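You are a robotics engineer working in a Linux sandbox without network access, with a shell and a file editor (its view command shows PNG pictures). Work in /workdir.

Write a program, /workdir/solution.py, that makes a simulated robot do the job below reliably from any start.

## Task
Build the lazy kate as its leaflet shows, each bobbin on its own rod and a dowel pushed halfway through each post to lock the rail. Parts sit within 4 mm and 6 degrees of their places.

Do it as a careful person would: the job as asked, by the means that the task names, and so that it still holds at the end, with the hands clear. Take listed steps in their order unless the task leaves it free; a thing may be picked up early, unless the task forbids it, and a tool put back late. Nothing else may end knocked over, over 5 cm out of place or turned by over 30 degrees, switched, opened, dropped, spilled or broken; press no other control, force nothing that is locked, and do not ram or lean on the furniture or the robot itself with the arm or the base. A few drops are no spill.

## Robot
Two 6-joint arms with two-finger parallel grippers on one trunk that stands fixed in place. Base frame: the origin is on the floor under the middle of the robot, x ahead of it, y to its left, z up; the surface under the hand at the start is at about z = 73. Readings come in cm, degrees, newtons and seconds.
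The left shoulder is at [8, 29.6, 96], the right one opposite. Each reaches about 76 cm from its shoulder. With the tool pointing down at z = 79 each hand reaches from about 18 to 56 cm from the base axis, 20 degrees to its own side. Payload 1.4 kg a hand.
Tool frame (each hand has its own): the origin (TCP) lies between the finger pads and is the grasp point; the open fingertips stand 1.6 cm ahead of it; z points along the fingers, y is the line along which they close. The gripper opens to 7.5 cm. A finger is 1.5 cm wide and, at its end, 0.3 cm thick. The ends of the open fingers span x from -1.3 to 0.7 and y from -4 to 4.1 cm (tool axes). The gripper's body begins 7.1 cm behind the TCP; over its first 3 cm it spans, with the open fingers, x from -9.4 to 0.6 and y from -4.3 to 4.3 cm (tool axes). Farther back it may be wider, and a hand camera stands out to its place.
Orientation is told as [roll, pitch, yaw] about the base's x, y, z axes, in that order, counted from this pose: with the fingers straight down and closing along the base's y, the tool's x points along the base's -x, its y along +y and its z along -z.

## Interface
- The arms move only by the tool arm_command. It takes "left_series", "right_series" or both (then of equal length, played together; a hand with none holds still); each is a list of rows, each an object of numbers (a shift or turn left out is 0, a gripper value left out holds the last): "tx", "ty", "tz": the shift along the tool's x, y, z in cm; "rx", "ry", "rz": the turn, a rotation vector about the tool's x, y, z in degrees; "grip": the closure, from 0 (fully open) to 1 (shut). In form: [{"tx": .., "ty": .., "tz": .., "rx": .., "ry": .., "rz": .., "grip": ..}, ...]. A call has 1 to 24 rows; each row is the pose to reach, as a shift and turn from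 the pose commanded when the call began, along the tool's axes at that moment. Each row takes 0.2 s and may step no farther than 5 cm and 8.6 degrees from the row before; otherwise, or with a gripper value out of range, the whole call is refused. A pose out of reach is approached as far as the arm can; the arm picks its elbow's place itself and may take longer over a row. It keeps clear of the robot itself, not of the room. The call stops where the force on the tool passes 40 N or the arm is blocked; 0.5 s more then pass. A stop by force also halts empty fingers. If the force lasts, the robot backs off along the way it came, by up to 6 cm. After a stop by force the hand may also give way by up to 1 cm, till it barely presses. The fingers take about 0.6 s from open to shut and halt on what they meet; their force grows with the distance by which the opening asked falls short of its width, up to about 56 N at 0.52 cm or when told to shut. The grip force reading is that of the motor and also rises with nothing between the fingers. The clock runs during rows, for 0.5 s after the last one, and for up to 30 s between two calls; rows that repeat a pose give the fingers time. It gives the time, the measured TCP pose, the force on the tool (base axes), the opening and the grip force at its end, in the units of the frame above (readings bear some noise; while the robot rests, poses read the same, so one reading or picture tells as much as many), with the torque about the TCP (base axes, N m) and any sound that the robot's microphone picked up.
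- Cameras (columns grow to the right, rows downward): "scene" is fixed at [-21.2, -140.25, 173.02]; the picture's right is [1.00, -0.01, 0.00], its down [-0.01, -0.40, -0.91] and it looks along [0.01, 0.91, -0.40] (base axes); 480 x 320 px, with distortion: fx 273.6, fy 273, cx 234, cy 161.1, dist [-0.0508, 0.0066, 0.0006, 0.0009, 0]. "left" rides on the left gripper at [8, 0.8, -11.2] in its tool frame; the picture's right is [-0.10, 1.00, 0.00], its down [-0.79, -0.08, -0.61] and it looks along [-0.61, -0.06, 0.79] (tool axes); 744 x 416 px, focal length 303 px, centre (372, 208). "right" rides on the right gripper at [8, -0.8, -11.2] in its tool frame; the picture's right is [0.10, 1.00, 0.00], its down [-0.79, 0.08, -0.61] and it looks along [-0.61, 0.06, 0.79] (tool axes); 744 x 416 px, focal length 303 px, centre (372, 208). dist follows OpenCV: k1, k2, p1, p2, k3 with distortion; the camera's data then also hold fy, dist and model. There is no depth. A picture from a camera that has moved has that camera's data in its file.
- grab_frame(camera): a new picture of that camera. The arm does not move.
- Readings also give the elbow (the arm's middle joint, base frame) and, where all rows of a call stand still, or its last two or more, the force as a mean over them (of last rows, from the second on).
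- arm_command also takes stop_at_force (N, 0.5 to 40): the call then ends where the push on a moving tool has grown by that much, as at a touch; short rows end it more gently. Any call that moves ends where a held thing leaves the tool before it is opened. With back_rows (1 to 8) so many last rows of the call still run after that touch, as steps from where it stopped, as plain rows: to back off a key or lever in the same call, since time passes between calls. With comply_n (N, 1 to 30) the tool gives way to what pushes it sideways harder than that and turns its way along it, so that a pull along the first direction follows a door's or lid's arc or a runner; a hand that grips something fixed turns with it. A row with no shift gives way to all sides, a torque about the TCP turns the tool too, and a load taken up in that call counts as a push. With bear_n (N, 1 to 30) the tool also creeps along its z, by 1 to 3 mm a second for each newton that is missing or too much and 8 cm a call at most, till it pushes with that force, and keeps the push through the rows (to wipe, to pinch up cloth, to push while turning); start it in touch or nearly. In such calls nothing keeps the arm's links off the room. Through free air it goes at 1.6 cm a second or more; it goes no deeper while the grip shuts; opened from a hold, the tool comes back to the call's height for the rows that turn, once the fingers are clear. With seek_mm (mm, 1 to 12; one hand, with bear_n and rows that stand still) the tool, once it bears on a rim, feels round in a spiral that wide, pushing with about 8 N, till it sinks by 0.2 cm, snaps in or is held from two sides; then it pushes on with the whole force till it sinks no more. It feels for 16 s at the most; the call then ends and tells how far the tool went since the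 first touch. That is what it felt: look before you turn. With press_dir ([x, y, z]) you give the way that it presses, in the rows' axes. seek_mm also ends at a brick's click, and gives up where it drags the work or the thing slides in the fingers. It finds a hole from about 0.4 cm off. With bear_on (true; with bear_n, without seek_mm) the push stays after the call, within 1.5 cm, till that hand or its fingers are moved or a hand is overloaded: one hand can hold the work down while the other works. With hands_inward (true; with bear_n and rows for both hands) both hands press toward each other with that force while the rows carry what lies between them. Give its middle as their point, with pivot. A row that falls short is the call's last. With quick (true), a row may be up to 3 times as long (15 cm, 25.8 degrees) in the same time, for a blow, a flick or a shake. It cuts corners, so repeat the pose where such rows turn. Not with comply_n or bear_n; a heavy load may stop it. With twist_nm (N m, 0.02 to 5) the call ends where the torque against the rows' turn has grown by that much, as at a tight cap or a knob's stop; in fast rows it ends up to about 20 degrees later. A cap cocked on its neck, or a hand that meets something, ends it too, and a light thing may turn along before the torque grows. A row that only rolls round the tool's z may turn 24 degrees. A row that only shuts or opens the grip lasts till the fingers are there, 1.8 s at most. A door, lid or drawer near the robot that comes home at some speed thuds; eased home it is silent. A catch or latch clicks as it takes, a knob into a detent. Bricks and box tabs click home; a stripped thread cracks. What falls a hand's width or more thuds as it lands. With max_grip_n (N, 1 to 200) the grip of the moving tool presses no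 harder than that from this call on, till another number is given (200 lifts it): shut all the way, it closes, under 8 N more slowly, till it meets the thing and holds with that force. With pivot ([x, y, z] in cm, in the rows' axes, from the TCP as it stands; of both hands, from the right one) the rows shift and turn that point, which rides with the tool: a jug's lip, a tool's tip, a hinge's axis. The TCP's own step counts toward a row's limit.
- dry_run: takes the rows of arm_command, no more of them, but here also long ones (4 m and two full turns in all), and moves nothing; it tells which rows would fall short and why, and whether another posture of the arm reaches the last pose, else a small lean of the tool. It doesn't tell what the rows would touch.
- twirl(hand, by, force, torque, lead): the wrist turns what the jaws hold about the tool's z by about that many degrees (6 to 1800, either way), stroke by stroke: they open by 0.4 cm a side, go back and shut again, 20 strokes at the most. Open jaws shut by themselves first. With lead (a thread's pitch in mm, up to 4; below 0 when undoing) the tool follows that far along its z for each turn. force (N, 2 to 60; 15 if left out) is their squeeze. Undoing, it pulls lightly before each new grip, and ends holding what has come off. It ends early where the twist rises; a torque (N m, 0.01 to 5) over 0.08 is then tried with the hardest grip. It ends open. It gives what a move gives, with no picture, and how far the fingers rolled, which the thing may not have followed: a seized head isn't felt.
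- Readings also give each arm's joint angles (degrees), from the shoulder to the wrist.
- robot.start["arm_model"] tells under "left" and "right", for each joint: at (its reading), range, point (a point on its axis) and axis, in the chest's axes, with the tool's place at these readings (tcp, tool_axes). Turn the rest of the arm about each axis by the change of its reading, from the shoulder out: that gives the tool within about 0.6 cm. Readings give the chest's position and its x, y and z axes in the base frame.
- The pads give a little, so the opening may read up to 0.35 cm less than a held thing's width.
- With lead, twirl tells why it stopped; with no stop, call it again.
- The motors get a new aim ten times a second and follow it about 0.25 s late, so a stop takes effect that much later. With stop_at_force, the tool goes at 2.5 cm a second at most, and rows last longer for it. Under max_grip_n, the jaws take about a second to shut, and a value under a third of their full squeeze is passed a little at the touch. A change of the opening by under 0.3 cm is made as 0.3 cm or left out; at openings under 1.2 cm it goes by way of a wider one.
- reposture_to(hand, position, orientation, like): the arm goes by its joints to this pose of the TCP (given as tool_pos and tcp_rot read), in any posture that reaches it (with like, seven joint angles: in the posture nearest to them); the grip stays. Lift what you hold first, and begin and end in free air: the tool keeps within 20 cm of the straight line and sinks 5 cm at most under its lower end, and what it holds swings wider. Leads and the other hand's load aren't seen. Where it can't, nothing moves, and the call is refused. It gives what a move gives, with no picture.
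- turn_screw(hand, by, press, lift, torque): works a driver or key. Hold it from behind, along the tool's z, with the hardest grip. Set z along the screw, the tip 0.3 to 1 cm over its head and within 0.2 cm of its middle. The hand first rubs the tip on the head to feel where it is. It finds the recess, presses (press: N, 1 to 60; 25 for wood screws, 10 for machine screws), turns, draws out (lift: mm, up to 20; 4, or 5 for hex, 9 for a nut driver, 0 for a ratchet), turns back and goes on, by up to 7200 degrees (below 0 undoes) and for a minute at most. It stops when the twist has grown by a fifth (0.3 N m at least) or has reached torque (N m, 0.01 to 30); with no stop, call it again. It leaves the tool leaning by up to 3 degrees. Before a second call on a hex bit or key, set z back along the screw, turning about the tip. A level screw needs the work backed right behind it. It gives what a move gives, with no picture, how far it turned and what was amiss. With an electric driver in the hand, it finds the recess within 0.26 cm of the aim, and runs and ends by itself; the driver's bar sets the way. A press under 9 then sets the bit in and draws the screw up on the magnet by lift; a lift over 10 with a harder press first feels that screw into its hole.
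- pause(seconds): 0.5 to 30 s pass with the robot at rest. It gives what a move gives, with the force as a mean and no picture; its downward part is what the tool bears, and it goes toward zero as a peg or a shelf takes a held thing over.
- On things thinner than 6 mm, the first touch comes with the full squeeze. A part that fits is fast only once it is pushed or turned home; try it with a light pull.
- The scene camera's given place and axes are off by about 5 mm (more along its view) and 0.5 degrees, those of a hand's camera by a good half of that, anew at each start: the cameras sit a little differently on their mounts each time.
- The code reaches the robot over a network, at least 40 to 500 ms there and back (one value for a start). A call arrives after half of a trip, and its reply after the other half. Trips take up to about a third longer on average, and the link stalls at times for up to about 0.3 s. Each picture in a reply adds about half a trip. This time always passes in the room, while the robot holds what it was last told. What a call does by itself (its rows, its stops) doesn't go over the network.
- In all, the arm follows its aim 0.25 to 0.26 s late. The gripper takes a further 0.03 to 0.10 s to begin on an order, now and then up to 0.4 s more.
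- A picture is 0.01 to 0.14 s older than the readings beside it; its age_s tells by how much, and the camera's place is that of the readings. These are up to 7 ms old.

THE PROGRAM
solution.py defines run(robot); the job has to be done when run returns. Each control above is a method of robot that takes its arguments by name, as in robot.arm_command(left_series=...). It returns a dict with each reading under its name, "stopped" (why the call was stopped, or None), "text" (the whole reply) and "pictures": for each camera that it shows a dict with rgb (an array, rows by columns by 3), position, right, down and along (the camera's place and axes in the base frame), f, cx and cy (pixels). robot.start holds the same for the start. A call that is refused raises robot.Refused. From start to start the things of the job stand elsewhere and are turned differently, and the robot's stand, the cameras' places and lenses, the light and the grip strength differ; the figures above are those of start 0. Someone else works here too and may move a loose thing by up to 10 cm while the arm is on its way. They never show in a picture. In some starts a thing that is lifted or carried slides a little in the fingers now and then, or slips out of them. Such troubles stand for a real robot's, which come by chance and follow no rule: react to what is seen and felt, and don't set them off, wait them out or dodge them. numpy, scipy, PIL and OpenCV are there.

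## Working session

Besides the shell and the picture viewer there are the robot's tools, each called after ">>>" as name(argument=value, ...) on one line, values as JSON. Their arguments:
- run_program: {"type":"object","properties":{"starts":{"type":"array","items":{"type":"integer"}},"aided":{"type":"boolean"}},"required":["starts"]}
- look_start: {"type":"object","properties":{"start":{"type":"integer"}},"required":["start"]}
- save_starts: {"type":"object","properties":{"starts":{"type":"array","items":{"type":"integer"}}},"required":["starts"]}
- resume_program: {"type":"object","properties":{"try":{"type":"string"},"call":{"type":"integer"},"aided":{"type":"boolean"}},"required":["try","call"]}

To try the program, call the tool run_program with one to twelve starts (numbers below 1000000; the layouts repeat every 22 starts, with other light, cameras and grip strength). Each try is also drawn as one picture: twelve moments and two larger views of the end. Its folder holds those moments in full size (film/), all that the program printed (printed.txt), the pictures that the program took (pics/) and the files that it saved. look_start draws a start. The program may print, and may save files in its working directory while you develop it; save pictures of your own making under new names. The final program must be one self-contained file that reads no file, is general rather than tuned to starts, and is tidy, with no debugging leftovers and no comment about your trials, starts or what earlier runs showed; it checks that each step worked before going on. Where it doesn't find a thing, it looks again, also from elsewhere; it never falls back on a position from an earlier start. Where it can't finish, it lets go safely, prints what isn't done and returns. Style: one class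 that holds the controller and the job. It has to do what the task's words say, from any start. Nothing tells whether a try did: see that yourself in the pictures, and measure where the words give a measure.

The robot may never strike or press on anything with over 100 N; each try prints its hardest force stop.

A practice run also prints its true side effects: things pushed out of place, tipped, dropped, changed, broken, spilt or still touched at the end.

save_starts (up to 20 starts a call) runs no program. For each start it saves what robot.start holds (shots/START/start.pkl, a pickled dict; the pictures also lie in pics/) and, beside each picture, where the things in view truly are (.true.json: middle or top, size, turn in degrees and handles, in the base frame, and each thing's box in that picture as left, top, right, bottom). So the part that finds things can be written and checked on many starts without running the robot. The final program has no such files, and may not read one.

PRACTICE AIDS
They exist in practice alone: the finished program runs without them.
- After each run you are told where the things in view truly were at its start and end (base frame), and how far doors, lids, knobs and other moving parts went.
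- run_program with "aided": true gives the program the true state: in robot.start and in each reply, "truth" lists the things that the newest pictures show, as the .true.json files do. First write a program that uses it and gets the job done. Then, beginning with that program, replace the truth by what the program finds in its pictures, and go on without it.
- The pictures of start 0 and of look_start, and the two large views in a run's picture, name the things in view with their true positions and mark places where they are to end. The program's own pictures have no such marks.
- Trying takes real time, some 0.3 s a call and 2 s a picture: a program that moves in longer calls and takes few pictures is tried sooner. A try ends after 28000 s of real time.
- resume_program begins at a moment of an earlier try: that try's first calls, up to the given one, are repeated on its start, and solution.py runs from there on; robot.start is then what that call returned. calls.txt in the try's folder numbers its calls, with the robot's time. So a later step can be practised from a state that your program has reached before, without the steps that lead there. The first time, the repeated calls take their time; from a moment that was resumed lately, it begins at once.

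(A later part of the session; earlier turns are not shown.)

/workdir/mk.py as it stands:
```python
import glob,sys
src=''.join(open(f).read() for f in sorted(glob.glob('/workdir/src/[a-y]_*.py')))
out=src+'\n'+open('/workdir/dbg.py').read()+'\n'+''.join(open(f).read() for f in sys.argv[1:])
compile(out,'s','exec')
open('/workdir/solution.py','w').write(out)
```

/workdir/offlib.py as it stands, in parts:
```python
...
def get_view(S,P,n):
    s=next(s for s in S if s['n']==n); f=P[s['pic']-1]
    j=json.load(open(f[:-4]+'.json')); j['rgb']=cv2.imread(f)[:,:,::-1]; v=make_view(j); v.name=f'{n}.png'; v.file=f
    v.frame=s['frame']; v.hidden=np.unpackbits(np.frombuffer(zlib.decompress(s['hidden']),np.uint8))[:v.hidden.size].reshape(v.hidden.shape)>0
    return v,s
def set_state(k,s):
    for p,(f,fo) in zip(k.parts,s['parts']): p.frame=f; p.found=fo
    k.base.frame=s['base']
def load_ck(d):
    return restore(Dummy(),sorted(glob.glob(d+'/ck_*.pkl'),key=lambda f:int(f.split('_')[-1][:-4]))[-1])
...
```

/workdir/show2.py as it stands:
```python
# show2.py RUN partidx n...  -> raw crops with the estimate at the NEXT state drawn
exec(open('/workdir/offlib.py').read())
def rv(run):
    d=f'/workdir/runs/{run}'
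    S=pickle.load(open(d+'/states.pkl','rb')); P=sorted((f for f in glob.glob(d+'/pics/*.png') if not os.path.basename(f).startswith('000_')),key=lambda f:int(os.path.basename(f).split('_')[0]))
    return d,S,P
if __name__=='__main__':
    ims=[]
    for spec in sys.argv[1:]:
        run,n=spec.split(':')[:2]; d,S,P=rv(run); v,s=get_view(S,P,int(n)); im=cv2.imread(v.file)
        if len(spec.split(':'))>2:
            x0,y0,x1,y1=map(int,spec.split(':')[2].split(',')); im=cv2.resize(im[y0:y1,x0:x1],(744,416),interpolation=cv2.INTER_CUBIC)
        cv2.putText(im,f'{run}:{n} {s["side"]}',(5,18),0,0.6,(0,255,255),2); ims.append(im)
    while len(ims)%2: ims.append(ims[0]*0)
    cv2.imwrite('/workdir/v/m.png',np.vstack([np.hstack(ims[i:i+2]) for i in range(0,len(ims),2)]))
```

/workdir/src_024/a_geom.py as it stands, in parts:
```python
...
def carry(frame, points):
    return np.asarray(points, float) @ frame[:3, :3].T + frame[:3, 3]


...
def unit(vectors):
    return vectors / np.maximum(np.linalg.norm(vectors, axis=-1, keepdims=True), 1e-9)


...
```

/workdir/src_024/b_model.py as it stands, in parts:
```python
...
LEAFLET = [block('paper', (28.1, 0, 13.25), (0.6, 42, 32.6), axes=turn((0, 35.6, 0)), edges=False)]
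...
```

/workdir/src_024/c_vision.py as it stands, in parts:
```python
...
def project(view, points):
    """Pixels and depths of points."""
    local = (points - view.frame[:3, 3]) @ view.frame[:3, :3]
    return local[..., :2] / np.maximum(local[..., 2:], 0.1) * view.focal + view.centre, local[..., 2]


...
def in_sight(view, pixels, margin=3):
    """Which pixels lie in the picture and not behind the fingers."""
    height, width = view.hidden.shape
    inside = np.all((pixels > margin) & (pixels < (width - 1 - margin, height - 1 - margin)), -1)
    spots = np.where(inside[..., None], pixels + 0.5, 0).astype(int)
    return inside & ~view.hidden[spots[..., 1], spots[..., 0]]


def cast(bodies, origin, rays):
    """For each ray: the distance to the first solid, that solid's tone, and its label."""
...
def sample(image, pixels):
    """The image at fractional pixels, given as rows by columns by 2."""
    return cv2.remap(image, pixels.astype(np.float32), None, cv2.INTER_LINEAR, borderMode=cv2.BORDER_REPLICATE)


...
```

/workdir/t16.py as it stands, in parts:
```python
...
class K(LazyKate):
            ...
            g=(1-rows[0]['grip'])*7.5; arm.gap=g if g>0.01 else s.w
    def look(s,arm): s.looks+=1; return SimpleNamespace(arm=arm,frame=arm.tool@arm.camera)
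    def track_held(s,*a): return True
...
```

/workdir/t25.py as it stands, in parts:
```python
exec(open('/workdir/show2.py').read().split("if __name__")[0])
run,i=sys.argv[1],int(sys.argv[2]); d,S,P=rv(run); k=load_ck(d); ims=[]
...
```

```bash
cd /workdir && sed -i 's/    def look(s,arm): s.looks+=1; return SimpleNamespace(arm=arm,frame=arm.tool@arm.camera)/    def look(s,arm): s.looks+=1; arm.view=SimpleNamespace(arm=arm,frame=arm.tool@arm.camera); return arm.view\n    def audit(s,*a): pass/' t16.py && (python t16.py 0 2 3 6 10 12 > v/a.txt 2>&1 & python t16.py 18 19 20 21 7 11 > v/b.txt 2>&1; wait); cat v/a.txt v/b.txt | cut -c1-400
```

```text
The lazy kate is built.
0 | rows | 2070 | calls | 213 | looks | 301 | cpu 5 | rod ('route', 'left', 60, 51.8, 3) | dowel ('TROUBLE', RuntimeError('the dowel does not sit right')) | dowel ('TROUBLE', RuntimeError('the dowel does not sit right'))
no truth peg
The lazy kate is built.
2 | rows | 2244 | calls | 218 | looks | 301 | cpu 6 | rod ('route', 'left', 60, 45.8, 3) | dowel ('TROUBLE', RuntimeError('the dowel does not sit right')) | dowel ('TROUBLE', RuntimeError('the dowel does not sit right')) | peg ('route', 'right', 60, 40.9, 4)
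The lazy kate is built.
3 | rows | 2110 | calls | 215 | looks | 301 | cpu 6 | rod ('route', 'left', 60, 52.0, 3) | dowel ('TROUBLE', RuntimeError('the dowel does not sit right')) | dowel ('TROUBLE', RuntimeError('the dowel does not sit right')) | peg ('route', 'left', 120, inf, None)
The lazy kate is built.
6 | rows | 2210 | calls | 217 | looks | 301 | cpu 6 | rod ('route', 'left', 60, 45.8, 3) | dowel ('TROUBLE', RuntimeError('the dowel does not sit right')) | dowel ('TROUBLE', RuntimeError('the dowel does not sit right'))
The lazy kate is built.
10 | rows | 2177 | calls | 218 | looks | 301 | cpu 5 | dowel ('TROUBLE', RuntimeError('the dowel does not sit right')) | dowel ('TROUBLE', RuntimeError('the dowel does not sit right'))
The lazy kate is built.
12 | rows | 2202 | calls | 217 | looks | 301 | cpu 5 | rod ('route', 'left', 60, 35.4, 4) | dowel ('TROUBLE', RuntimeError('the dowel does not sit right')) | dowel ('TROUBLE', RuntimeError('the dowel does not sit right')) | peg ('route', 'left', 60, 51.2, 3)
The lazy kate is built.
18 | rows | 2129 | calls | 214 | looks | 301 | cpu 5 | rod ('route', 'left', 60, 50.5, 3) | dowel ('TROUBLE', RuntimeError('the dowel does not sit right')) | dowel ('TROUBLE', RuntimeError('the dowel does not sit right'))
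The lazy kate is built.
19 | rows | 2183 | calls | 218 | looks | 301 | cpu 5 | dowel ('TROUBLE', RuntimeError('the dowel does not sit right')) | dowel ('TROUBLE', RuntimeError('the dowel does not sit right'))
no truth peg
The lazy kate is built.
20 | rows | 2108 | calls | 217 | looks | 301 | cpu 5 | rod ('route', 'left', 60, 52.0, 3) | dowel ('TROUBLE', RuntimeError('the dowel does not sit right')) | dowel ('TROUBLE', RuntimeError('the dowel does not sit right'))
The lazy kate is built.
21 | rows | 2118 | calls | 216 | looks | 301 | cpu 5 | rod ('route', 'left', 60, 50.5, 3) | dowel ('TROUBLE', RuntimeError('the dowel does not sit right')) | dowel ('TROUBLE', RuntimeError('the dowel does not sit right'))
The lazy kate is built.
7 | rows | 2155 | calls | 216 | looks | 301 | cpu 5 | rod ('route', 'left', 60, 50.7, 3) | yellow bobbin ('route', 'left', 60, 51.2, 2) | dowel ('TROUBLE', RuntimeError('the dowel does not sit right')) | dowel ('TROUBLE', RuntimeError('the dowel does not sit right'))
The lazy kate is built.
11 | rows | 2117 | calls | 216 | looks | 301 | cpu 5 | rod ('route', 'left', 60, 51.9, 3) | dowel ('TROUBLE', RuntimeError('the dowel does not sit right')) | dowel ('TROUBLE', RuntimeError('the dowel does not sit right'))
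```

```bash
cd /workdir && rm -rf src_025 && cp -r src src_025 && python mk.py
```

```text
(no output)
```

>>> run_program(starts=[0,2,3,6,7,10,11,12,18,19,20,21], aided=true)

```text
start 0: the program ran to its end; ended at 1099 s after 703 calls; force stops 0; side effects: none; picture: runs/025_start0/film.png
truly, at the start (base frame, cm): steel bobbin rod middle [56.5, 45.0, 81.4], turned -90.0 degrees; leather brake washer middle [36.5, 46.0, 74.9], turned -90.0 degrees; red plying bobbin middle [66.3, -20.8, 78.9], turned -77.0 degrees; steel bobbin rod middle [56.5, 38.5, 81.4], turned -90.0 degrees; leather brake washer middle [36.5, 38.5, 74.9], turned -90.0 degrees; yellow plying bobbin middle [59.4, -11.7, 78.9], turned 57.0 degrees; steel bobbin rod middle [56.5, 32.0, 81.4], turned -90.0 degrees; leather brake washer middle [36.5, 31.0, 74.9], turned -90.0 degrees; blue plying bobbin middle [50.0, -17.8, 78.9], turned 162.0 degrees; end post middle [46.5, 43.0, 82.3], turned -90.0 degrees; locking dowel middle [34.0, -16.0, 75.4], turned -90.0 degrees; end post middle [46.5, 34.0, 82.3], turned -90.0 degrees; locking dowel middle [34.0, -22.0, 75.4], turned -90.0 degrees; top rail middle [32.5, 8.0, 75.3], turned -90.0 degrees; wooden yarn guide middle [56.5, -29.0, 78.3], turned -90.0 degrees; black tension peg middle [44.3, -31.5, 76.2], turned 7.0 degrees
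truly, at the end (base frame, cm): steel bobbin rod middle [47.7, 15.0, 81.9], turned -106.0 degrees; red plying bobbin middle [47.8, 15.1, 81.8], turned -43.0 degrees; steel bobbin rod middle [47.8, 8.0, 81.9], turned -134.0 degrees; yellow plying bobbin middle [47.8, 8.0, 81.8], turned 104.0 degrees; steel bobbin rod middle [47.8, 1.0, 81.9], turned -122.0 degrees; blue plying bobbin middle [47.8, 1.0, 81.8], turned -136.0 degrees; end post middle [47.8, 20.8, 82.7], turned -90.0 degrees; locking dowel middle [47.8, -4.8, 89.1], turned -90.0 degrees; end post middle [47.8, -4.8, 82.7], turned -90.0 degrees; locking dowel middle [47.8, 20.7, 89.1], turned -90.0 degrees; top rail middle [47.8, 8.0, 88.1], turned -90.0 degrees; wooden yarn guide middle [42.9, 4.5, 78.9], turned -90.0 degrees; black tension peg middle [43.1, 18.0, 77.0], turned 20.0 degrees; lazy kate base middle [46.6, 8.0, 75.1], turned -90.0 degrees
The lazy kate is built.
calls 703 real 1095 cpu 144

start 2: the program ran to its end; ended at 1116 s after 702 calls; force stops 0; side effects: none; picture: runs/025_start2/film.png
truly, at the start (base frame, cm): steel bobbin rod middle [51.5, 35.0, 81.4], turned -90.0 degrees; leather brake washer middle [31.5, 36.0, 74.9], turned -90.0 degrees; red plying bobbin middle [44.7, -40.2, 78.9], turned -109.0 degrees; leather brake washer middle [31.5, 28.5, 74.9], turned -90.0 degrees; yellow plying bobbin middle [34.4, -53.9, 75.7], turned 171.0 degrees; leather brake washer middle [31.5, 21.0, 74.9], turned -90.0 degrees; blue plying bobbin middle [53.3, -11.5, 78.9], turned -48.0 degrees; locking dowel middle [29.0, -26.0, 75.4], turned -90.0 degrees; end post middle [41.5, 24.0, 82.3], turned -90.0 degrees; locking dowel middle [29.0, -32.0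, 75.4], turned -90.0 degrees; top rail middle [27.3, 2.7, 75.1], turned 105.0 degrees; wooden yarn guide middle [51.5, -39.0, 78.3], turned -90.0 degrees; drop spindle middle [-10.3, 77.4, 108.4], turned -90.0 degrees; drop spindle middle [-0.7, 77.4, 108.4], turned 90.0 degrees; bobbin of grey yarn middle [-6.9, 72.4, 77.9], turned 30.0 degrees
truly, at the end (base frame, cm): steel bobbin rod middle [42.8, 5.0, 81.9], turned -88.0 degrees; red plying bobbin middle [42.8, 4.9, 81.8], turned -29.0 degrees; steel bobbin rod middle [42.7, -2.0, 81.9], turned -136.0 degrees; yellow plying bobbin middle [42.7, -2.0, 81.8], turned -146.0 degrees; steel bobbin rod middle [42.7, -9.0, 81.9], turned -124.0 degrees; blue plying bobbin middle [42.8, -8.9, 81.8], turned -19.0 degrees; end post middle [42.8, 10.8, 82.7], turned -90.0 degrees; locking dowel middle [42.8, -14.9, 89.1], turned -90.0 degrees; end post middle [42.7, -14.8, 82.7], turned -90.0 degrees; locking dowel middle [42.8, 10.8, 89.1], turned -90.0 degrees; top rail middle [42.8, -2.0, 88.1], turned 89.0 degrees; wooden yarn guide middle [37.9, -5.5, 78.9], turned -91.0 degrees; black tension peg middle [38.1, 8.0, 77.0], turned 162.0 degrees; lazy kate base middle [41.5, -2.0, 75.1], turned -90.0 degrees
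The lazy kate is built.
calls 702 real 1177 cpu 149

start 3: the program ran to its end; ended at 1443 s after 718 calls; force stops 1, the hardest at 53 N; side effects: none; picture: runs/025_start3/film.png
truly, at the start (base frame, cm): steel bobbin rod middle [56.5, 45.0, 81.4], turned -90.0 degrees; leather brake washer middle [36.5, 46.0, 74.9], turned -90.0 degrees; red plying bobbin middle [46.7, -21.0, 78.9], turned 179.0 degrees; steel bobbin rod middle [56.5, 38.5, 81.4], turned -90.0 degrees; leather brake washer middle [36.5, 38.5, 74.9], turned -90.0 degrees; yellow plying bobbin middle [65.3, -22.0, 78.9], turned 66.0 degrees; steel bobbin rod middle [56.5, 32.0, 81.4], turned -90.0 degrees; leather brake washer middle [36.5, 31.0, 74.9], turned -90.0 degrees; blue plying bobbin middle [55.5, -19.1, 78.9], turned 27.0 degrees; end post middle [46.5, 43.0, 82.3], turned -90.0 degrees; locking dowel middle [34.0, -16.0, 75.4], turned -90.0 degrees; end post middle [46.5, 34.0, 82.3], turned -90.0 degrees; locking dowel middle [34.0, -22.0, 75.4], turned -90.0 degrees; top rail middle [32.5, 8.0, 75.3], turned -90.0 degrees; wooden yarn guide middle [56.5, -29.0, 78.3], turned -90.0 degrees; black tension peg middle [28.5, -30.0, 76.2], turned 24.0 degrees
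truly, at the end (base frame, cm): steel bobbin rod middle [47.7, 15.0, 81.9], turned -101.0 degrees; red plying bobbin middle [47.8, 15.1, 81.8], turned -134.0 degrees; steel bobbin rod middle [47.7, 8.0, 81.9], turned -135.0 degrees; yellow plying bobbin middle [47.7, 8.1, 81.8], turned 62.0 degrees; steel bobbin rod middle [47.7, 1.0, 81.9], turned -121.0 degrees; blue plying bobbin middle [47.7, 1.1, 81.8], turned 102.0 degrees; end post middle [47.7, 20.8, 82.7], turned 90.0 degrees; locking dowel middle [47.9, -4.8, 89.1], turned -89.0 degrees; end post middle [47.7, -4.8, 82.7], turned -90.0 degrees; locking dowel middle [47.8, 20.7, 89.1], turned -90.0 degrees; top rail middle [47.7, 8.0, 88.1], turned -90.0 degrees; wooden yarn guide middle [42.8, 4.5, 78.9], turned -90.0 degrees; black tension peg middle [43.0, 18.0, 77.0], turned 89.0 degrees; lazy kate base middle [46.5, 8.0, 75.1], turned -90.0 degrees
The lazy kate is built.
calls 718 real 1266 cpu 146

start 6: the program ran to its end; ended at 1158 s after 735 calls; force stops 0; side effects: none; picture: runs/025_start6/film.png
truly, at the start (base frame, cm): leather brake washer middle [31.5, 36.0, 74.9], turned -90.0 degrees; red plying bobbin middle [37.7, -39.7, 78.9], turned -58.0 degrees; steel bobbin rod middle [51.5, 28.5, 81.4], turned -90.0 degrees; leather brake washer middle [31.5, 28.5, 74.9], turned -90.0 degrees; yellow plying bobbin middle [27.6, -43.0, 78.9], turned 131.0 degrees; steel bobbin rod middle [51.5, 22.0, 81.4], turned -90.0 degrees; leather brake washer middle [31.5, 21.0, 74.9], turned -90.0 degrees; blue plying bobbin middle [53.8, -19.9, 78.9], turned -46.0 degrees; end post middle [41.5, 33.0, 82.3], turned -90.0 degrees; locking dowel middle [29.0, -26.0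, 75.4], turned -90.0 degrees; end post middle [41.5, 24.0, 82.3], turned -90.0 degrees; locking dowel middle [29.0, -32.0, 75.4], turned -90.0 degrees; top rail middle [27.5, -2.0, 75.3], turned -90.0 degrees; wooden yarn guide middle [51.5, -39.0, 78.3], turned -90.0 degrees; black tension peg middle [57.5, -33.2, 76.2], turned 5.0 degrees; lazy kate base middle [41.5, -2.0, 75.1], turned -90.0 degrees
truly, at the end (base frame, cm): steel bobbin rod middle [42.8, 4.9, 81.9], turned -78.0 degrees; red plying bobbin middle [42.8, 4.9, 81.8], turned 17.0 degrees; steel bobbin rod middle [42.8, -2.1, 81.9], turned -134.0 degrees; yellow plying bobbin middle [42.8, -2.1, 81.8], turned -109.0 degrees; steel bobbin rod middle [42.8, -9.1, 81.9], turned -124.0 degrees; blue plying bobbin middle [42.7, -9.1, 81.8], turned 9.0 degrees; end post middle [42.8, 10.7, 82.7], turned -90.0 degrees; locking dowel middle [42.7, -14.8, 89.1], turned -90.0 degrees; end post middle [42.8, -14.8, 82.7], turned -90.0 degrees; locking dowel middle [42.8, 10.8, 89.1], turned -89.0 degrees; top rail middle [42.8, -2.0, 88.1], turned -90.0 degrees; wooden yarn guide middle [37.9, -5.6, 78.9], turned -89.0 degrees; black tension peg middle [38.1, 8.0, 77.0], turned 38.0 degrees; lazy kate base middle [41.6, -2.0, 75.1], turned -90.0 degrees
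The lazy kate is built.
calls 735 real 1211 cpu 150

start 7: the program ran to its end; ended at 1129 s after 626 calls; force stops 0; side effects: none; picture: runs/025_start7/film.png
truly, at the start (base frame, cm): steel bobbin rod middle [56.5, 40.0, 81.4], turned -90.0 degrees; leather brake washer middle [36.5, 41.0, 74.9], turned -90.0 degrees; red plying bobbin middle [50.3, -36.4, 78.9], turned 42.0 degrees; steel bobbin rod middle [56.5, 33.5, 81.4], turned -90.0 degrees; leather brake washer middle [36.5, 33.5, 74.9], turned -90.0 degrees; yellow plying bobbin middle [30.4, -36.0, 78.9], turned -107.0 degrees; steel bobbin rod middle [56.5, 27.0, 81.4], turned -90.0 degrees; leather brake washer middle [36.5, 26.0, 74.9], turned -90.0 degrees; blue plying bobbin middle [48.0, -22.8, 78.9], turned -113.0 degrees; end post middle [46.5, 38.0, 82.3], turned -90.0 degrees; locking dowel middle [34.0, -21.0, 75.4], turned -90.0 degrees; end post middle [46.5, 29.0, 82.3], turned -90.0 degrees; locking dowel middle [34.0, -27.0, 75.4], turned -90.0 degrees; top rail middle [32.5, 3.0, 75.3], turned -90.0 degrees; wooden yarn guide middle [56.5, -34.0, 78.3], turned -90.0 degrees; black tension peg middle [56.8, -29.5, 76.2], turned -155.0 degrees
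truly, at the end (base frame, cm): steel bobbin rod middle [47.8, 10.0, 81.9], turned -89.0 degrees; red plying bobbin middle [47.8, 10.0, 81.8], turned 100.0 degrees; steel bobbin rod middle [47.8, 3.0, 81.9], turned -121.0 degrees; yellow plying bobbin middle [47.8, 2.9, 81.8], turned -59.0 degrees; steel bobbin rod middle [47.7, -4.0, 81.9], turned -136.0 degrees; blue plying bobbin middle [47.8, -4.1, 81.8], turned -125.0 degrees; end post middle [47.8, 15.8, 82.7], turned -90.0 degrees; locking dowel middle [47.9, -9.9, 89.1], turned -90.0 degrees; end post middle [47.8, -9.8, 82.7], turned -90.0 degrees; locking dowel middle [47.9, 15.8, 89.1], turned -91.0 degrees; top rail middle [47.8, 3.0, 88.1], turned -90.0 degrees; wooden yarn guide middle [42.9, -0.5, 78.9], turned -89.0 degrees; black tension peg middle [43.1, 13.0, 77.0], turned -127.0 degrees
The lazy kate is built.
calls 626 real 1099 cpu 130

start 10: the program ran to its end; ended at 1064 s after 639 calls; force stops 0; side effects: none; picture: runs/025_start10/film.png
truly, at the start (base frame, cm): steel bobbin rod middle [56.5, 35.0, 81.4], turned -90.0 degrees; leather brake washer middle [36.5, 36.0, 74.9], turned -90.0 degrees; red plying bobbin middle [32.6, -44.8, 78.9], turned -167.0 degrees; steel bobbin rod middle [56.5, 28.5, 81.4], turned -90.0 degrees; leather brake washer middle [36.5, 28.5, 74.9], turned -90.0 degrees; yellow plying bobbin middle [59.3, 6.4, 78.9], turned -140.0 degrees; steel bobbin rod middle [56.5, 22.0, 81.4], turned -90.0 degrees; leather brake washer middle [36.5, 21.0, 74.9], turned -90.0 degrees; blue plying bobbin middle [60.6, -30.1, 78.9], turned -138.0 degrees; end post middle [46.5, 33.0, 82.3], turned -90.0 degrees; locking dowel middle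 [34.0, -26.0, 75.4], turned -90.0 degrees; end post middle [46.5, 24.0, 82.3], turned -90.0 degrees; locking dowel middle [34.0, -32.0, 75.4], turned -90.0 degrees; top rail middle [32.5, -6.6, 75.1], turned 110.0 degrees; wooden yarn guide middle [56.5, -39.0, 78.3], turned -90.0 degrees; black tension peg middle [49.5, -46.2, 75.3], turned -29.0 degrees
truly, at the end (base frame, cm): steel bobbin rod middle [47.8, 5.0, 81.9], turned -85.0 degrees; red plying bobbin middle [47.8, 5.0, 81.8], turned -32.0 degrees; steel bobbin rod middle [47.8, -2.1, 81.9], turned -136.0 degrees; yellow plying bobbin middle [47.8, -2.1, 81.8], turned -147.0 degrees; steel bobbin rod middle [47.8, -9.0, 81.9], turned -124.0 degrees; blue plying bobbin middle [47.8, -9.0, 81.8], turned -56.0 degrees; end post middle [47.8, 10.7, 82.7], turned -90.0 degrees; locking dowel middle [47.7, -14.8, 89.1], turned -90.0 degrees; end post middle [47.8, -14.9, 82.7], turned -90.0 degrees; locking dowel middle [47.7, 10.7, 89.1], turned -90.0 degrees; top rail middle [47.8, -2.1, 88.1], turned 90.0 degrees; wooden yarn guide middle [42.8, -5.6, 78.9], turned -88.0 degrees; black tension peg middle [43.1, 8.0, 77.0], turned 1.0 degrees
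The lazy kate is built.
calls 639 real 1071 cpu 130

start 11: the program ran to its end; ended at 1014 s after 655 calls; force stops 0; side effects: none; picture: runs/025_start11/film.png
truly, at the start (base frame, cm): leather brake washer middle [36.5, 46.0, 74.9], turned -90.0 degrees; red plying bobbin middle [53.1, -22.3, 78.9], turned 120.0 degrees; steel bobbin rod middle [56.5, 38.5, 81.4], turned -90.0 degrees; leather brake washer middle [36.5, 38.5, 74.9], turned -90.0 degrees; yellow plying bobbin middle [57.5, 5.5, 78.9], turned 128.0 degrees; steel bobbin rod middle [56.5, 32.0, 81.4], turned -90.0 degrees; leather brake washer middle [36.5, 31.0, 74.9], turned -90.0 degrees; blue plying bobbin middle [65.2, -24.6, 78.9], turned -66.0 degrees; end post middle [46.5, 43.0, 82.3], turned -90.0 degrees; locking dowel middle [34.0, -16.0, 75.4], turned -90.0 degrees; end post middle [46.5, 34.0, 82.3], turned -90.0 degrees; locking dowel middle [34.0, -22.0, 75.4], turned -90.0 degrees; top rail middle [41.3, -11.3, 74.5], turned -177.0 degrees; wooden yarn guide middle [56.5, -29.0, 78.3], turned -90.0 degrees; black tension peg middle [37.2, -4.0, 76.2], turned 66.0 degrees; lazy kate base middle [46.5, 8.0, 75.1], turned -90.0 degrees
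truly, at the end (base frame, cm): steel bobbin rod middle [47.7, 15.0, 81.9], turned -101.0 degrees; red plying bobbin middle [47.7, 15.0, 81.8], turned 162.0 degrees; steel bobbin rod middle [47.8, 8.0, 81.9], turned -135.0 degrees; yellow plying bobbin middle [47.8, 7.9, 81.8], turned 119.0 degrees; steel bobbin rod middle [47.8, 1.0, 81.9], turned -120.0 degrees; blue plying bobbin middle [47.8, 1.0, 81.8], turned -8.0 degrees; end post middle [47.7, 20.8, 82.7], turned -90.0 degrees; locking dowel middle [47.8, -4.8, 89.1], turned -90.0 degrees; end post middle [47.8, -4.8, 82.7], turned -90.0 degrees; locking dowel middle [47.9, 20.8, 89.1], turned -90.0 degrees; top rail middle [47.7, 8.0, 88.1], turned 90.0 degrees; wooden yarn guide middle [42.9, 4.5, 78.9], turned -90.0 degrees; black tension peg middle [43.0, 17.9, 77.0], turned 37.0 degrees; lazy kate base middle [46.5, 8.0, 75.1], turned -90.0 degrees
The lazy kate is built.
calls 655 real 1066 cpu 133

start 12: the program ran to its end; ended at 1092 s after 727 calls; force stops 0; side effects: none; picture: runs/025_start12/film.png
truly, at the start (base frame, cm): steel bobbin rod middle [56.5, 50.0, 81.4], turned -90.0 degrees; leather brake washer middle [36.5, 51.0, 74.9], turned -90.0 degrees; red plying bobbin middle [49.6, -28.0, 78.9], turned -114.0 degrees; steel bobbin rod middle [56.5, 43.5, 81.4], turned -90.0 degrees; leather brake washer middle [36.5, 43.5, 74.9], turned -90.0 degrees; yellow plying bobbin middle [50.8, -12.7, 78.9], turned 146.0 degrees; steel bobbin rod middle [56.5, 37.0, 81.4], turned -90.0 degrees; leather brake washer middle [36.5, 36.0, 74.9], turned -90.0 degrees; blue plying bobbin middle [39.7, -21.9, 78.9], turned 93.0 degrees; end post middle [46.5, 48.0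, 82.3], turned -90.0 degrees; locking dowel middle [34.0, -11.0, 75.4], turned -90.0 degrees; end post middle [46.5, 39.0, 82.3], turned -90.0 degrees; locking dowel middle [34.0, -17.0, 75.4], turned -90.0 degrees; top rail middle [33.1, 11.7, 75.3], turned -100.0 degrees; black tension peg middle [38.9, -5.9, 76.2], turned -88.0 degrees; lazy kate base middle [46.5, 13.0, 75.1], turned -90.0 degrees
truly, at the end (base frame, cm): steel bobbin rod middle [47.8, 20.0, 81.9], turned -103.0 degrees; red plying bobbin middle [47.8, 20.1, 81.8], turned -70.0 degrees; steel bobbin rod middle [47.8, 13.0, 81.9], turned -121.0 degrees; yellow plying bobbin middle [47.8, 13.1, 81.8], turned 174.0 degrees; steel bobbin rod middle [47.8, 6.0, 81.9], turned -124.0 degrees; blue plying bobbin middle [47.9, 6.1, 81.8], turned 90.0 degrees; end post middle [47.8, 25.8, 82.7], turned -90.0 degrees; locking dowel middle [47.9, 0.3, 89.1], turned -90.0 degrees; end post middle [47.8, 0.2, 82.7], turned -90.0 degrees; locking dowel middle [47.8, 25.7, 89.1], turned -90.0 degrees; top rail middle [47.8, 13.0, 88.1], turned -90.0 degrees; wooden yarn guide middle [42.9, 9.5, 78.9], turned -89.0 degrees; black tension peg middle [43.0, 23.1, 77.0], turned -22.0 degrees; lazy kate base middle [46.6, 13.0, 75.1], turned -90.0 degrees
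The lazy kate is built.
calls 727 real 1178 cpu 145

start 18: the program ran to its end; ended at 915 s after 637 calls; force stops 0; side effects: none; picture: runs/025_start18/film.png
truly, at the start (base frame, cm): leather brake washer middle [36.5, 41.0, 74.9], turned -90.0 degrees; red plying bobbin middle [64.5, -36.2, 78.9], turned -105.0 degrees; leather brake washer middle [36.5, 33.5, 74.9], turned -90.0 degrees; yellow plying bobbin middle [50.8, -23.3, 78.9], turned -7.0 degrees; steel bobbin rod middle [56.5, 27.0, 81.4], turned -90.0 degrees; leather brake washer middle [36.5, 26.0, 74.9], turned -90.0 degrees; blue plying bobbin middle [52.8, -48.7, 75.7], turned 165.0 degrees; end post middle [46.5, 38.0, 82.3], turned -90.0 degrees; locking dowel middle [34.0, -21.0, 75.4], turned -90.0 degrees; end post middle [46.5, 29.0, 82.3], turned -90.0 degrees; locking dowel middle [34.0, -27.0, 75.4], turned -90.0 degrees; top rail middle [32.5, 3.0, 75.3], turned -90.0 degrees; wooden yarn guide middle [56.5, -34.0, 78.3], turned -90.0 degrees; black tension peg middle [35.9, -38.7, 76.2], turned -13.0 degrees; lazy kate base middle [46.5, 3.0, 75.1], turned -90.0 degrees; blue work board middle [55.5, 3.0, 74.9], turned -90.0 degrees
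truly, at the end (base frame, cm): steel bobbin rod middle [47.8, 10.0, 81.9], turned -90.0 degrees; red plying bobbin middle [47.8, 10.0, 81.8], turned -53.0 degrees; steel bobbin rod middle [47.8, 3.0, 81.9], turned -120.0 degrees; yellow plying bobbin middle [47.8, 3.0, 81.8], turned 38.0 degrees; steel bobbin rod middle [47.8, -4.0, 81.9], turned -130.0 degrees; blue plying bobbin middle [47.8, -4.0, 81.8], turned -143.0 degrees; end post middle [47.8, 15.7, 82.7], turned -90.0 degrees; locking dowel middle [47.6, -9.9, 89.1], turned -88.0 degrees; end post middle [47.8, -9.9, 82.7], turned -90.0 degrees; locking dowel middle [47.8, 15.7, 89.1], turned -90.0 degrees; top rail middle [47.8, 3.0, 88.1], turned -90.0 degrees; wooden yarn guide middle [42.9, -0.5, 78.9], turned -89.0 degrees; black tension peg middle [43.0, 12.9, 77.0], turned -23.0 degrees; lazy kate base middle [46.6, 3.0, 75.1], turned -90.0 degrees
The lazy kate is built.
calls 637 real 1007 cpu 132

start 19: the program ran to its end; ended at 1241 s after 631 calls; force stops 0; side effects: none; picture: runs/025_start19/film.png
truly, at the start (base frame, cm): steel bobbin rod middle [56.5, 35.0, 81.4], turned -90.0 degrees; leather brake washer middle [36.5, 36.0, 74.9], turned -90.0 degrees; red plying bobbin middle [47.0, -27.9, 78.9], turned -3.0 degrees; steel bobbin rod middle [56.5, 28.5, 81.4], turned -90.0 degrees; leather brake washer middle [36.5, 28.5, 74.9], turned -90.0 degrees; yellow plying bobbin middle [58.8, -6.5, 78.9], turned -45.0 degrees; steel bobbin rod middle [56.5, 22.0, 81.4], turned -90.0 degrees; leather brake washer middle [36.5, 21.0, 74.9], turned -90.0 degrees; blue plying bobbin middle [65.4, -36.6, 78.9], turned -36.0 degrees; end post middle [46.5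, 33.0, 82.3], turned -90.0 degrees; locking dowel middle [34.0, -26.0, 75.4], turned -90.0 degrees; end post middle [46.5, 24.0, 82.3], turned -90.0 degrees; locking dowel middle [34.0, -32.0, 75.4], turned -90.0 degrees; top rail middle [32.5, -2.0, 75.3], turned -90.0 degrees; wooden yarn guide middle [56.5, -39.0, 78.3], turned -90.0 degrees; black tension peg middle [44.8, -38.4, 76.2], turned 88.0 degrees
truly, at the end (base frame, cm): steel bobbin rod middle [47.8, 5.0, 81.9], turned -76.0 degrees; red plying bobbin middle [47.7, 4.9, 81.8], turned 50.0 degrees; steel bobbin rod middle [47.8, -2.0, 81.9], turned -124.0 degrees; yellow plying bobbin middle [47.8, -2.1, 81.8], turned -97.0 degrees; steel bobbin rod middle [47.8, -9.0, 81.9], turned -120.0 degrees; blue plying bobbin middle [47.8, -9.0, 81.8], turned 54.0 degrees; end post middle [47.8, 10.8, 82.7], turned -90.0 degrees; locking dowel middle [47.8, -14.8, 89.1], turned -91.0 degrees; end post middle [47.8, -14.8, 82.7], turned -91.0 degrees; locking dowel middle [47.8, 10.8, 89.1], turned -90.0 degrees; top rail middle [47.8, -2.0, 88.1], turned -90.0 degrees; wooden yarn guide middle [42.9, -5.5, 78.9], turned -89.0 degrees; black tension peg middle [43.1, 8.0, 77.0], turned 114.0 degrees
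The lazy kate is built.
calls 631 real 1105 cpu 129

start 20: the program ran to its end; ended at 1349 s after 854 calls; force stops 0; side effects: none; picture: runs/025_start20/film.png
truly, at the start (base frame, cm): steel bobbin rod middle [56.5, 45.0, 81.4], turned -90.0 degrees; leather brake washer middle [36.5, 46.0, 74.9], turned -90.0 degrees; red plying bobbin middle [35.3, -11.2, 78.9], turned -93.0 degrees; steel bobbin rod middle [56.5, 38.5, 81.4], turned -90.0 degrees; leather brake washer middle [36.5, 38.5, 74.9], turned -90.0 degrees; yellow plying bobbin middle [64.1, -25.8, 78.9], turned 23.0 degrees; steel bobbin rod middle [56.5, 32.0, 81.4], turned -90.0 degrees; leather brake washer middle [36.5, 31.0, 74.9], turned -90.0 degrees; blue plying bobbin middle [46.8, -14.6, 78.9], turned -68.0 degrees; end post middle [46.5, 43.0, 82.3], turned -90.0 degrees; locking dowel middle [34.0, -16.0, 75.4], turned -90.0 degrees; end post middle [46.5, 34.0, 82.3], turned -90.0 degrees; locking dowel middle [34.0, -22.0, 75.4], turned -90.0 degrees; top rail middle [36.9, 8.5, 74.5], turned 93.0 degrees; wooden yarn guide middle [56.5, -29.0, 78.3], turned -90.0 degrees; lazy kate base middle [46.5, 8.0, 75.1], turned -90.0 degrees
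truly, at the end (base frame, cm): steel bobbin rod middle [47.8, 14.9, 81.9], turned -101.0 degrees; red plying bobbin middle [47.8, 14.9, 81.8], turned -109.0 degrees; steel bobbin rod middle [47.8, 8.0, 81.9], turned -124.0 degrees; yellow plying bobbin middle [47.8, 8.0, 81.8], turned 75.0 degrees; steel bobbin rod middle [47.8, 1.0, 81.9], turned -123.0 degrees; blue plying bobbin middle [47.9, 1.0, 81.8], turned 1.0 degrees; end post middle [47.7, 20.7, 82.7], turned -90.0 degrees; locking dowel middle [47.7, -4.9, 89.1], turned -90.0 degrees; end post middle [47.8, -4.9, 82.7], turned -90.0 degrees; locking dowel middle [47.8, 20.7, 89.1], turned -90.0 degrees; top rail middle [47.8, 8.0, 88.1], turned 90.0 degrees; wooden yarn guide middle [42.9, 4.5, 78.9], turned -89.0 degrees; black tension peg middle [43.0, 17.9, 77.0], turned -85.0 degrees; lazy kate base middle [46.6, 8.0, 75.1], turned -90.0 degrees
The lazy kate is built.
calls 854 real 1334 cpu 160

start 21: the program ran to its end; ended at 1153 s after 709 calls; force stops 0; side effects: none; picture: runs/025_start21/film.png
truly, at the start (base frame, cm): steel bobbin rod middle [56.5, 40.0, 81.4], turned -90.0 degrees; leather brake washer middle [36.5, 41.0, 74.9], turned -90.0 degrees; red plying bobbin middle [42.0, -35.7, 78.9], turned 115.0 degrees; steel bobbin rod middle [56.5, 33.5, 81.4], turned -90.0 degrees; leather brake washer middle [36.5, 33.5, 74.9], turned -90.0 degrees; yellow plying bobbin middle [63.0, -30.3, 78.9], turned -27.0 degrees; steel bobbin rod middle [56.5, 27.0, 81.4], turned -90.0 degrees; leather brake washer middle [36.5, 26.0, 74.9], turned -90.0 degrees; blue plying bobbin middle [48.4, -19.2, 78.9], turned -46.0 degrees; end post middle [46.5, 38.0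, 82.3], turned -90.0 degrees; locking dowel middle [34.0, -21.0, 75.4], turned -90.0 degrees; end post middle [46.5, 29.0, 82.3], turned -90.0 degrees; locking dowel middle [34.0, -27.0, 75.4], turned -90.0 degrees; top rail middle [32.5, -1.7, 75.1], turned -76.0 degrees; wooden yarn guide middle [56.5, -34.0, 78.3], turned -90.0 degrees; black tension peg middle [28.1, -28.0, 76.2], turned -71.0 degrees
truly, at the end (base frame, cm): steel bobbin rod middle [47.8, 10.0, 81.9], turned -90.0 degrees; red plying bobbin middle [47.7, 10.0, 81.8], turned -171.0 degrees; steel bobbin rod middle [47.8, 3.0, 81.9], turned -120.0 degrees; leather brake washer middle [47.7, 3.0, 76.5], turned -60.0 degrees; yellow plying bobbin middle [47.8, 3.0, 81.8], turned -15.0 degrees; steel bobbin rod middle [47.7, -4.0, 81.9], turned -135.0 degrees; blue plying bobbin middle [47.8, -4.0, 81.8], turned 15.0 degrees; end post middle [47.8, 15.8, 82.7], turned -90.0 degrees; locking dowel middle [47.7, -9.7, 89.1], turned -90.0 degrees; end post middle [47.7, -9.8, 82.7], turned -90.0 degrees; locking dowel middle [47.8, 15.8, 89.1], turned -90.0 degrees; top rail middle [47.7, 3.0, 88.1], turned -90.0 degrees; wooden yarn guide middle [42.9, -0.5, 78.9], turned -89.0 degrees; black tension peg middle [43.1, 13.0, 77.0], turned 19.0 degrees
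The lazy kate is built.
calls 709 real 1126 cpu 147
```

```bash
cd /workdir && for d in runs/025_*; do echo "== $d"; grep -E "TROUBLE|AUDIT|GRIP F|thud|passed its limit|left the tool|blocked" $d/notes.txt | grep -v "dowel does not sit" | cut -c1-170; echo "   dowel tries: $(grep -c 'dowel does not sit' $d/notes.txt)  detours: $(grep -c 'stop \[' $d/notes.txt)"; done
```

```text
== runs/025_start0
[346] t=549.9 right n=17  tool=[  2.32 -18.71  28.44] F=[-0.3, -0.6, 0.8] gap=1.96 STOP stopped in row 7 (right hand): the held thing left the tool; the commanded pose is
[347] TROUBLE the blue bobbin slipped in the right hand
   dowel tries: 3  detours: 0
== runs/025_start10
   dowel tries: 2  detours: 0
== runs/025_start11
   dowel tries: 3  detours: 0
== runs/025_start12
   dowel tries: 3  detours: 0
== runs/025_start18
   dowel tries: 2  detours: 0
== runs/025_start19
   dowel tries: 2  detours: 0
== runs/025_start2
[87] TROUBLE the post hangs on its way in
   dowel tries: 2  detours: 0
== runs/025_start20
[236] TROUBLE the washer does not go in
[256] TROUBLE the washer does not go in
[277] TROUBLE the washer does not go in
[298] TROUBLE the washer does not go in
[319] TROUBLE the washer does not go in
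[340] TROUBLE the washer does not go in
[361] TROUBLE the washer does not go in
[434] t=721.0 right n=6  tool=[ 17.49 -33.84  12.31] F=[0.7, -0.4, -0.7] gap=1.51 STOP stopped in row 6 (right hand): the held thing left the tool; the commanded pose is 
[435] TROUBLE the yellow bobbin slipped in the right hand
[452] t=748.7 right n=6  tool=[ 17.3  -34.24  12.37] F=[0.0, -0.1, 0.2] gap=0.7 STOP stopped in row 6 (right hand): the held thing left the tool; the commanded pose is no
[453] TROUBLE the yellow bobbin slipped in the right hand
[502] t=835.2 right n=21  tool=[ -3.18 -23.2   28.28] F=[0.2, 0.3, 0.6] gap=2.16 STOP stopped in row 6 (right hand): the held thing left the tool; the commanded pose is n
[503] TROUBLE the blue bobbin slipped in the right hand
   dowel tries: 3  detours: 0
== runs/025_start21
   dowel tries: 2  detours: 0
== runs/025_start3
[56] t=113.3 left n=15  tool=[ 1.26 12.84 18.2 ] F=[-0.5, 0.0, -0.2] gap=0.0 STOP stopped in row 14 (left hand): the held thing left the tool; the commanded pose is now t
[57] TROUBLE the post slipped in the left hand
[217] TROUBLE the washer does not go in
[651] t=1321.9 left n=6 {'bear_n': 12, 'seek_mm': 4} tool=[-3.75 10.11  4.4 ] F=[-1.6, 1.3, 4.6] gap=2.06 STOP stopped in row 6 (left hand): the force on the tool passed 
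   dowel tries: 3  detours: 0
== runs/025_start6
[116] TROUBLE the rod hangs on its way in
   dowel tries: 3  detours: 0
== runs/025_start7
   dowel tries: 2  detours: 0
```

```bash
cd /workdir && cat > t26.py <<'E'
# rectified leaflet from the best view in each run
exec(open('/workdir/show2.py').read().split("if __name__")[0])
F=LEAFLET[0].frame; ims=[]
W,H=420,326
u,w=np.meshgrid(np.linspace(21,-21,W),np.linspace(16.3,-16.3,H))
pts=carry(F,np.dstack([np.full(u.shape,-0.3),u,w]))
runs=sys.argv[1:]
for run in runs:
    d,S,P=rv(run); acc=np.zeros((H,W,3)); bestq=np.zeros((H,W)); k=load_ck(d)
    for s in S[:110:2]:
        v,_=get_view(S,P,s['n']); px,dep=project(v,pts); ok=in_sight(v,px,3)&(dep>3)
        if ok.mean()<0.2: continue
        set_state(k,s); eye=v.frame[:3,3]; sub=pts[::6,::6].reshape(-1,3)
        vis=(cast(k.scene,eye,unit(sub-eye))[0]>np.linalg.norm(sub-eye,axis=1)-1).reshape(pts[::6,::6].shape[:2]).astype(np.uint8)
        ok&=cv2.resize(cv2.erode(vis,np.ones((3,3))),(W,H),interpolation=cv2.INTER_NEAREST)>0
        q=ok*np.abs(unit(pts-eye)@F[:3,0])/dep*ok.mean()**0.5
        im=sample(v.rgb,px); m=q>bestq; acc[m]=im[m]; bestq[m]=q[m]
    im=np.ascontiguousarray(acc[:,:,::-1]).astype(np.uint8); cv2.putText(im,run[4:],(300,18),0,0.6,(0,0,255),2); ims.append(im)
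while len(ims)%4: ims.append(ims[0]*0)
cv2.imwrite('v/m.png',np.vstack([np.hstack(ims[i:i+4]) for i in range(0,len(ims),4)]))
E
python t26.py 024_start4 024_start5 025_start7 024_start8 024_start9 025_start10 025_start11 025_start12 024_start13 024_start14 024_start16 024_start17 025_start18 025_start19 025_start20 025_start21
```

```text
(no output)
```

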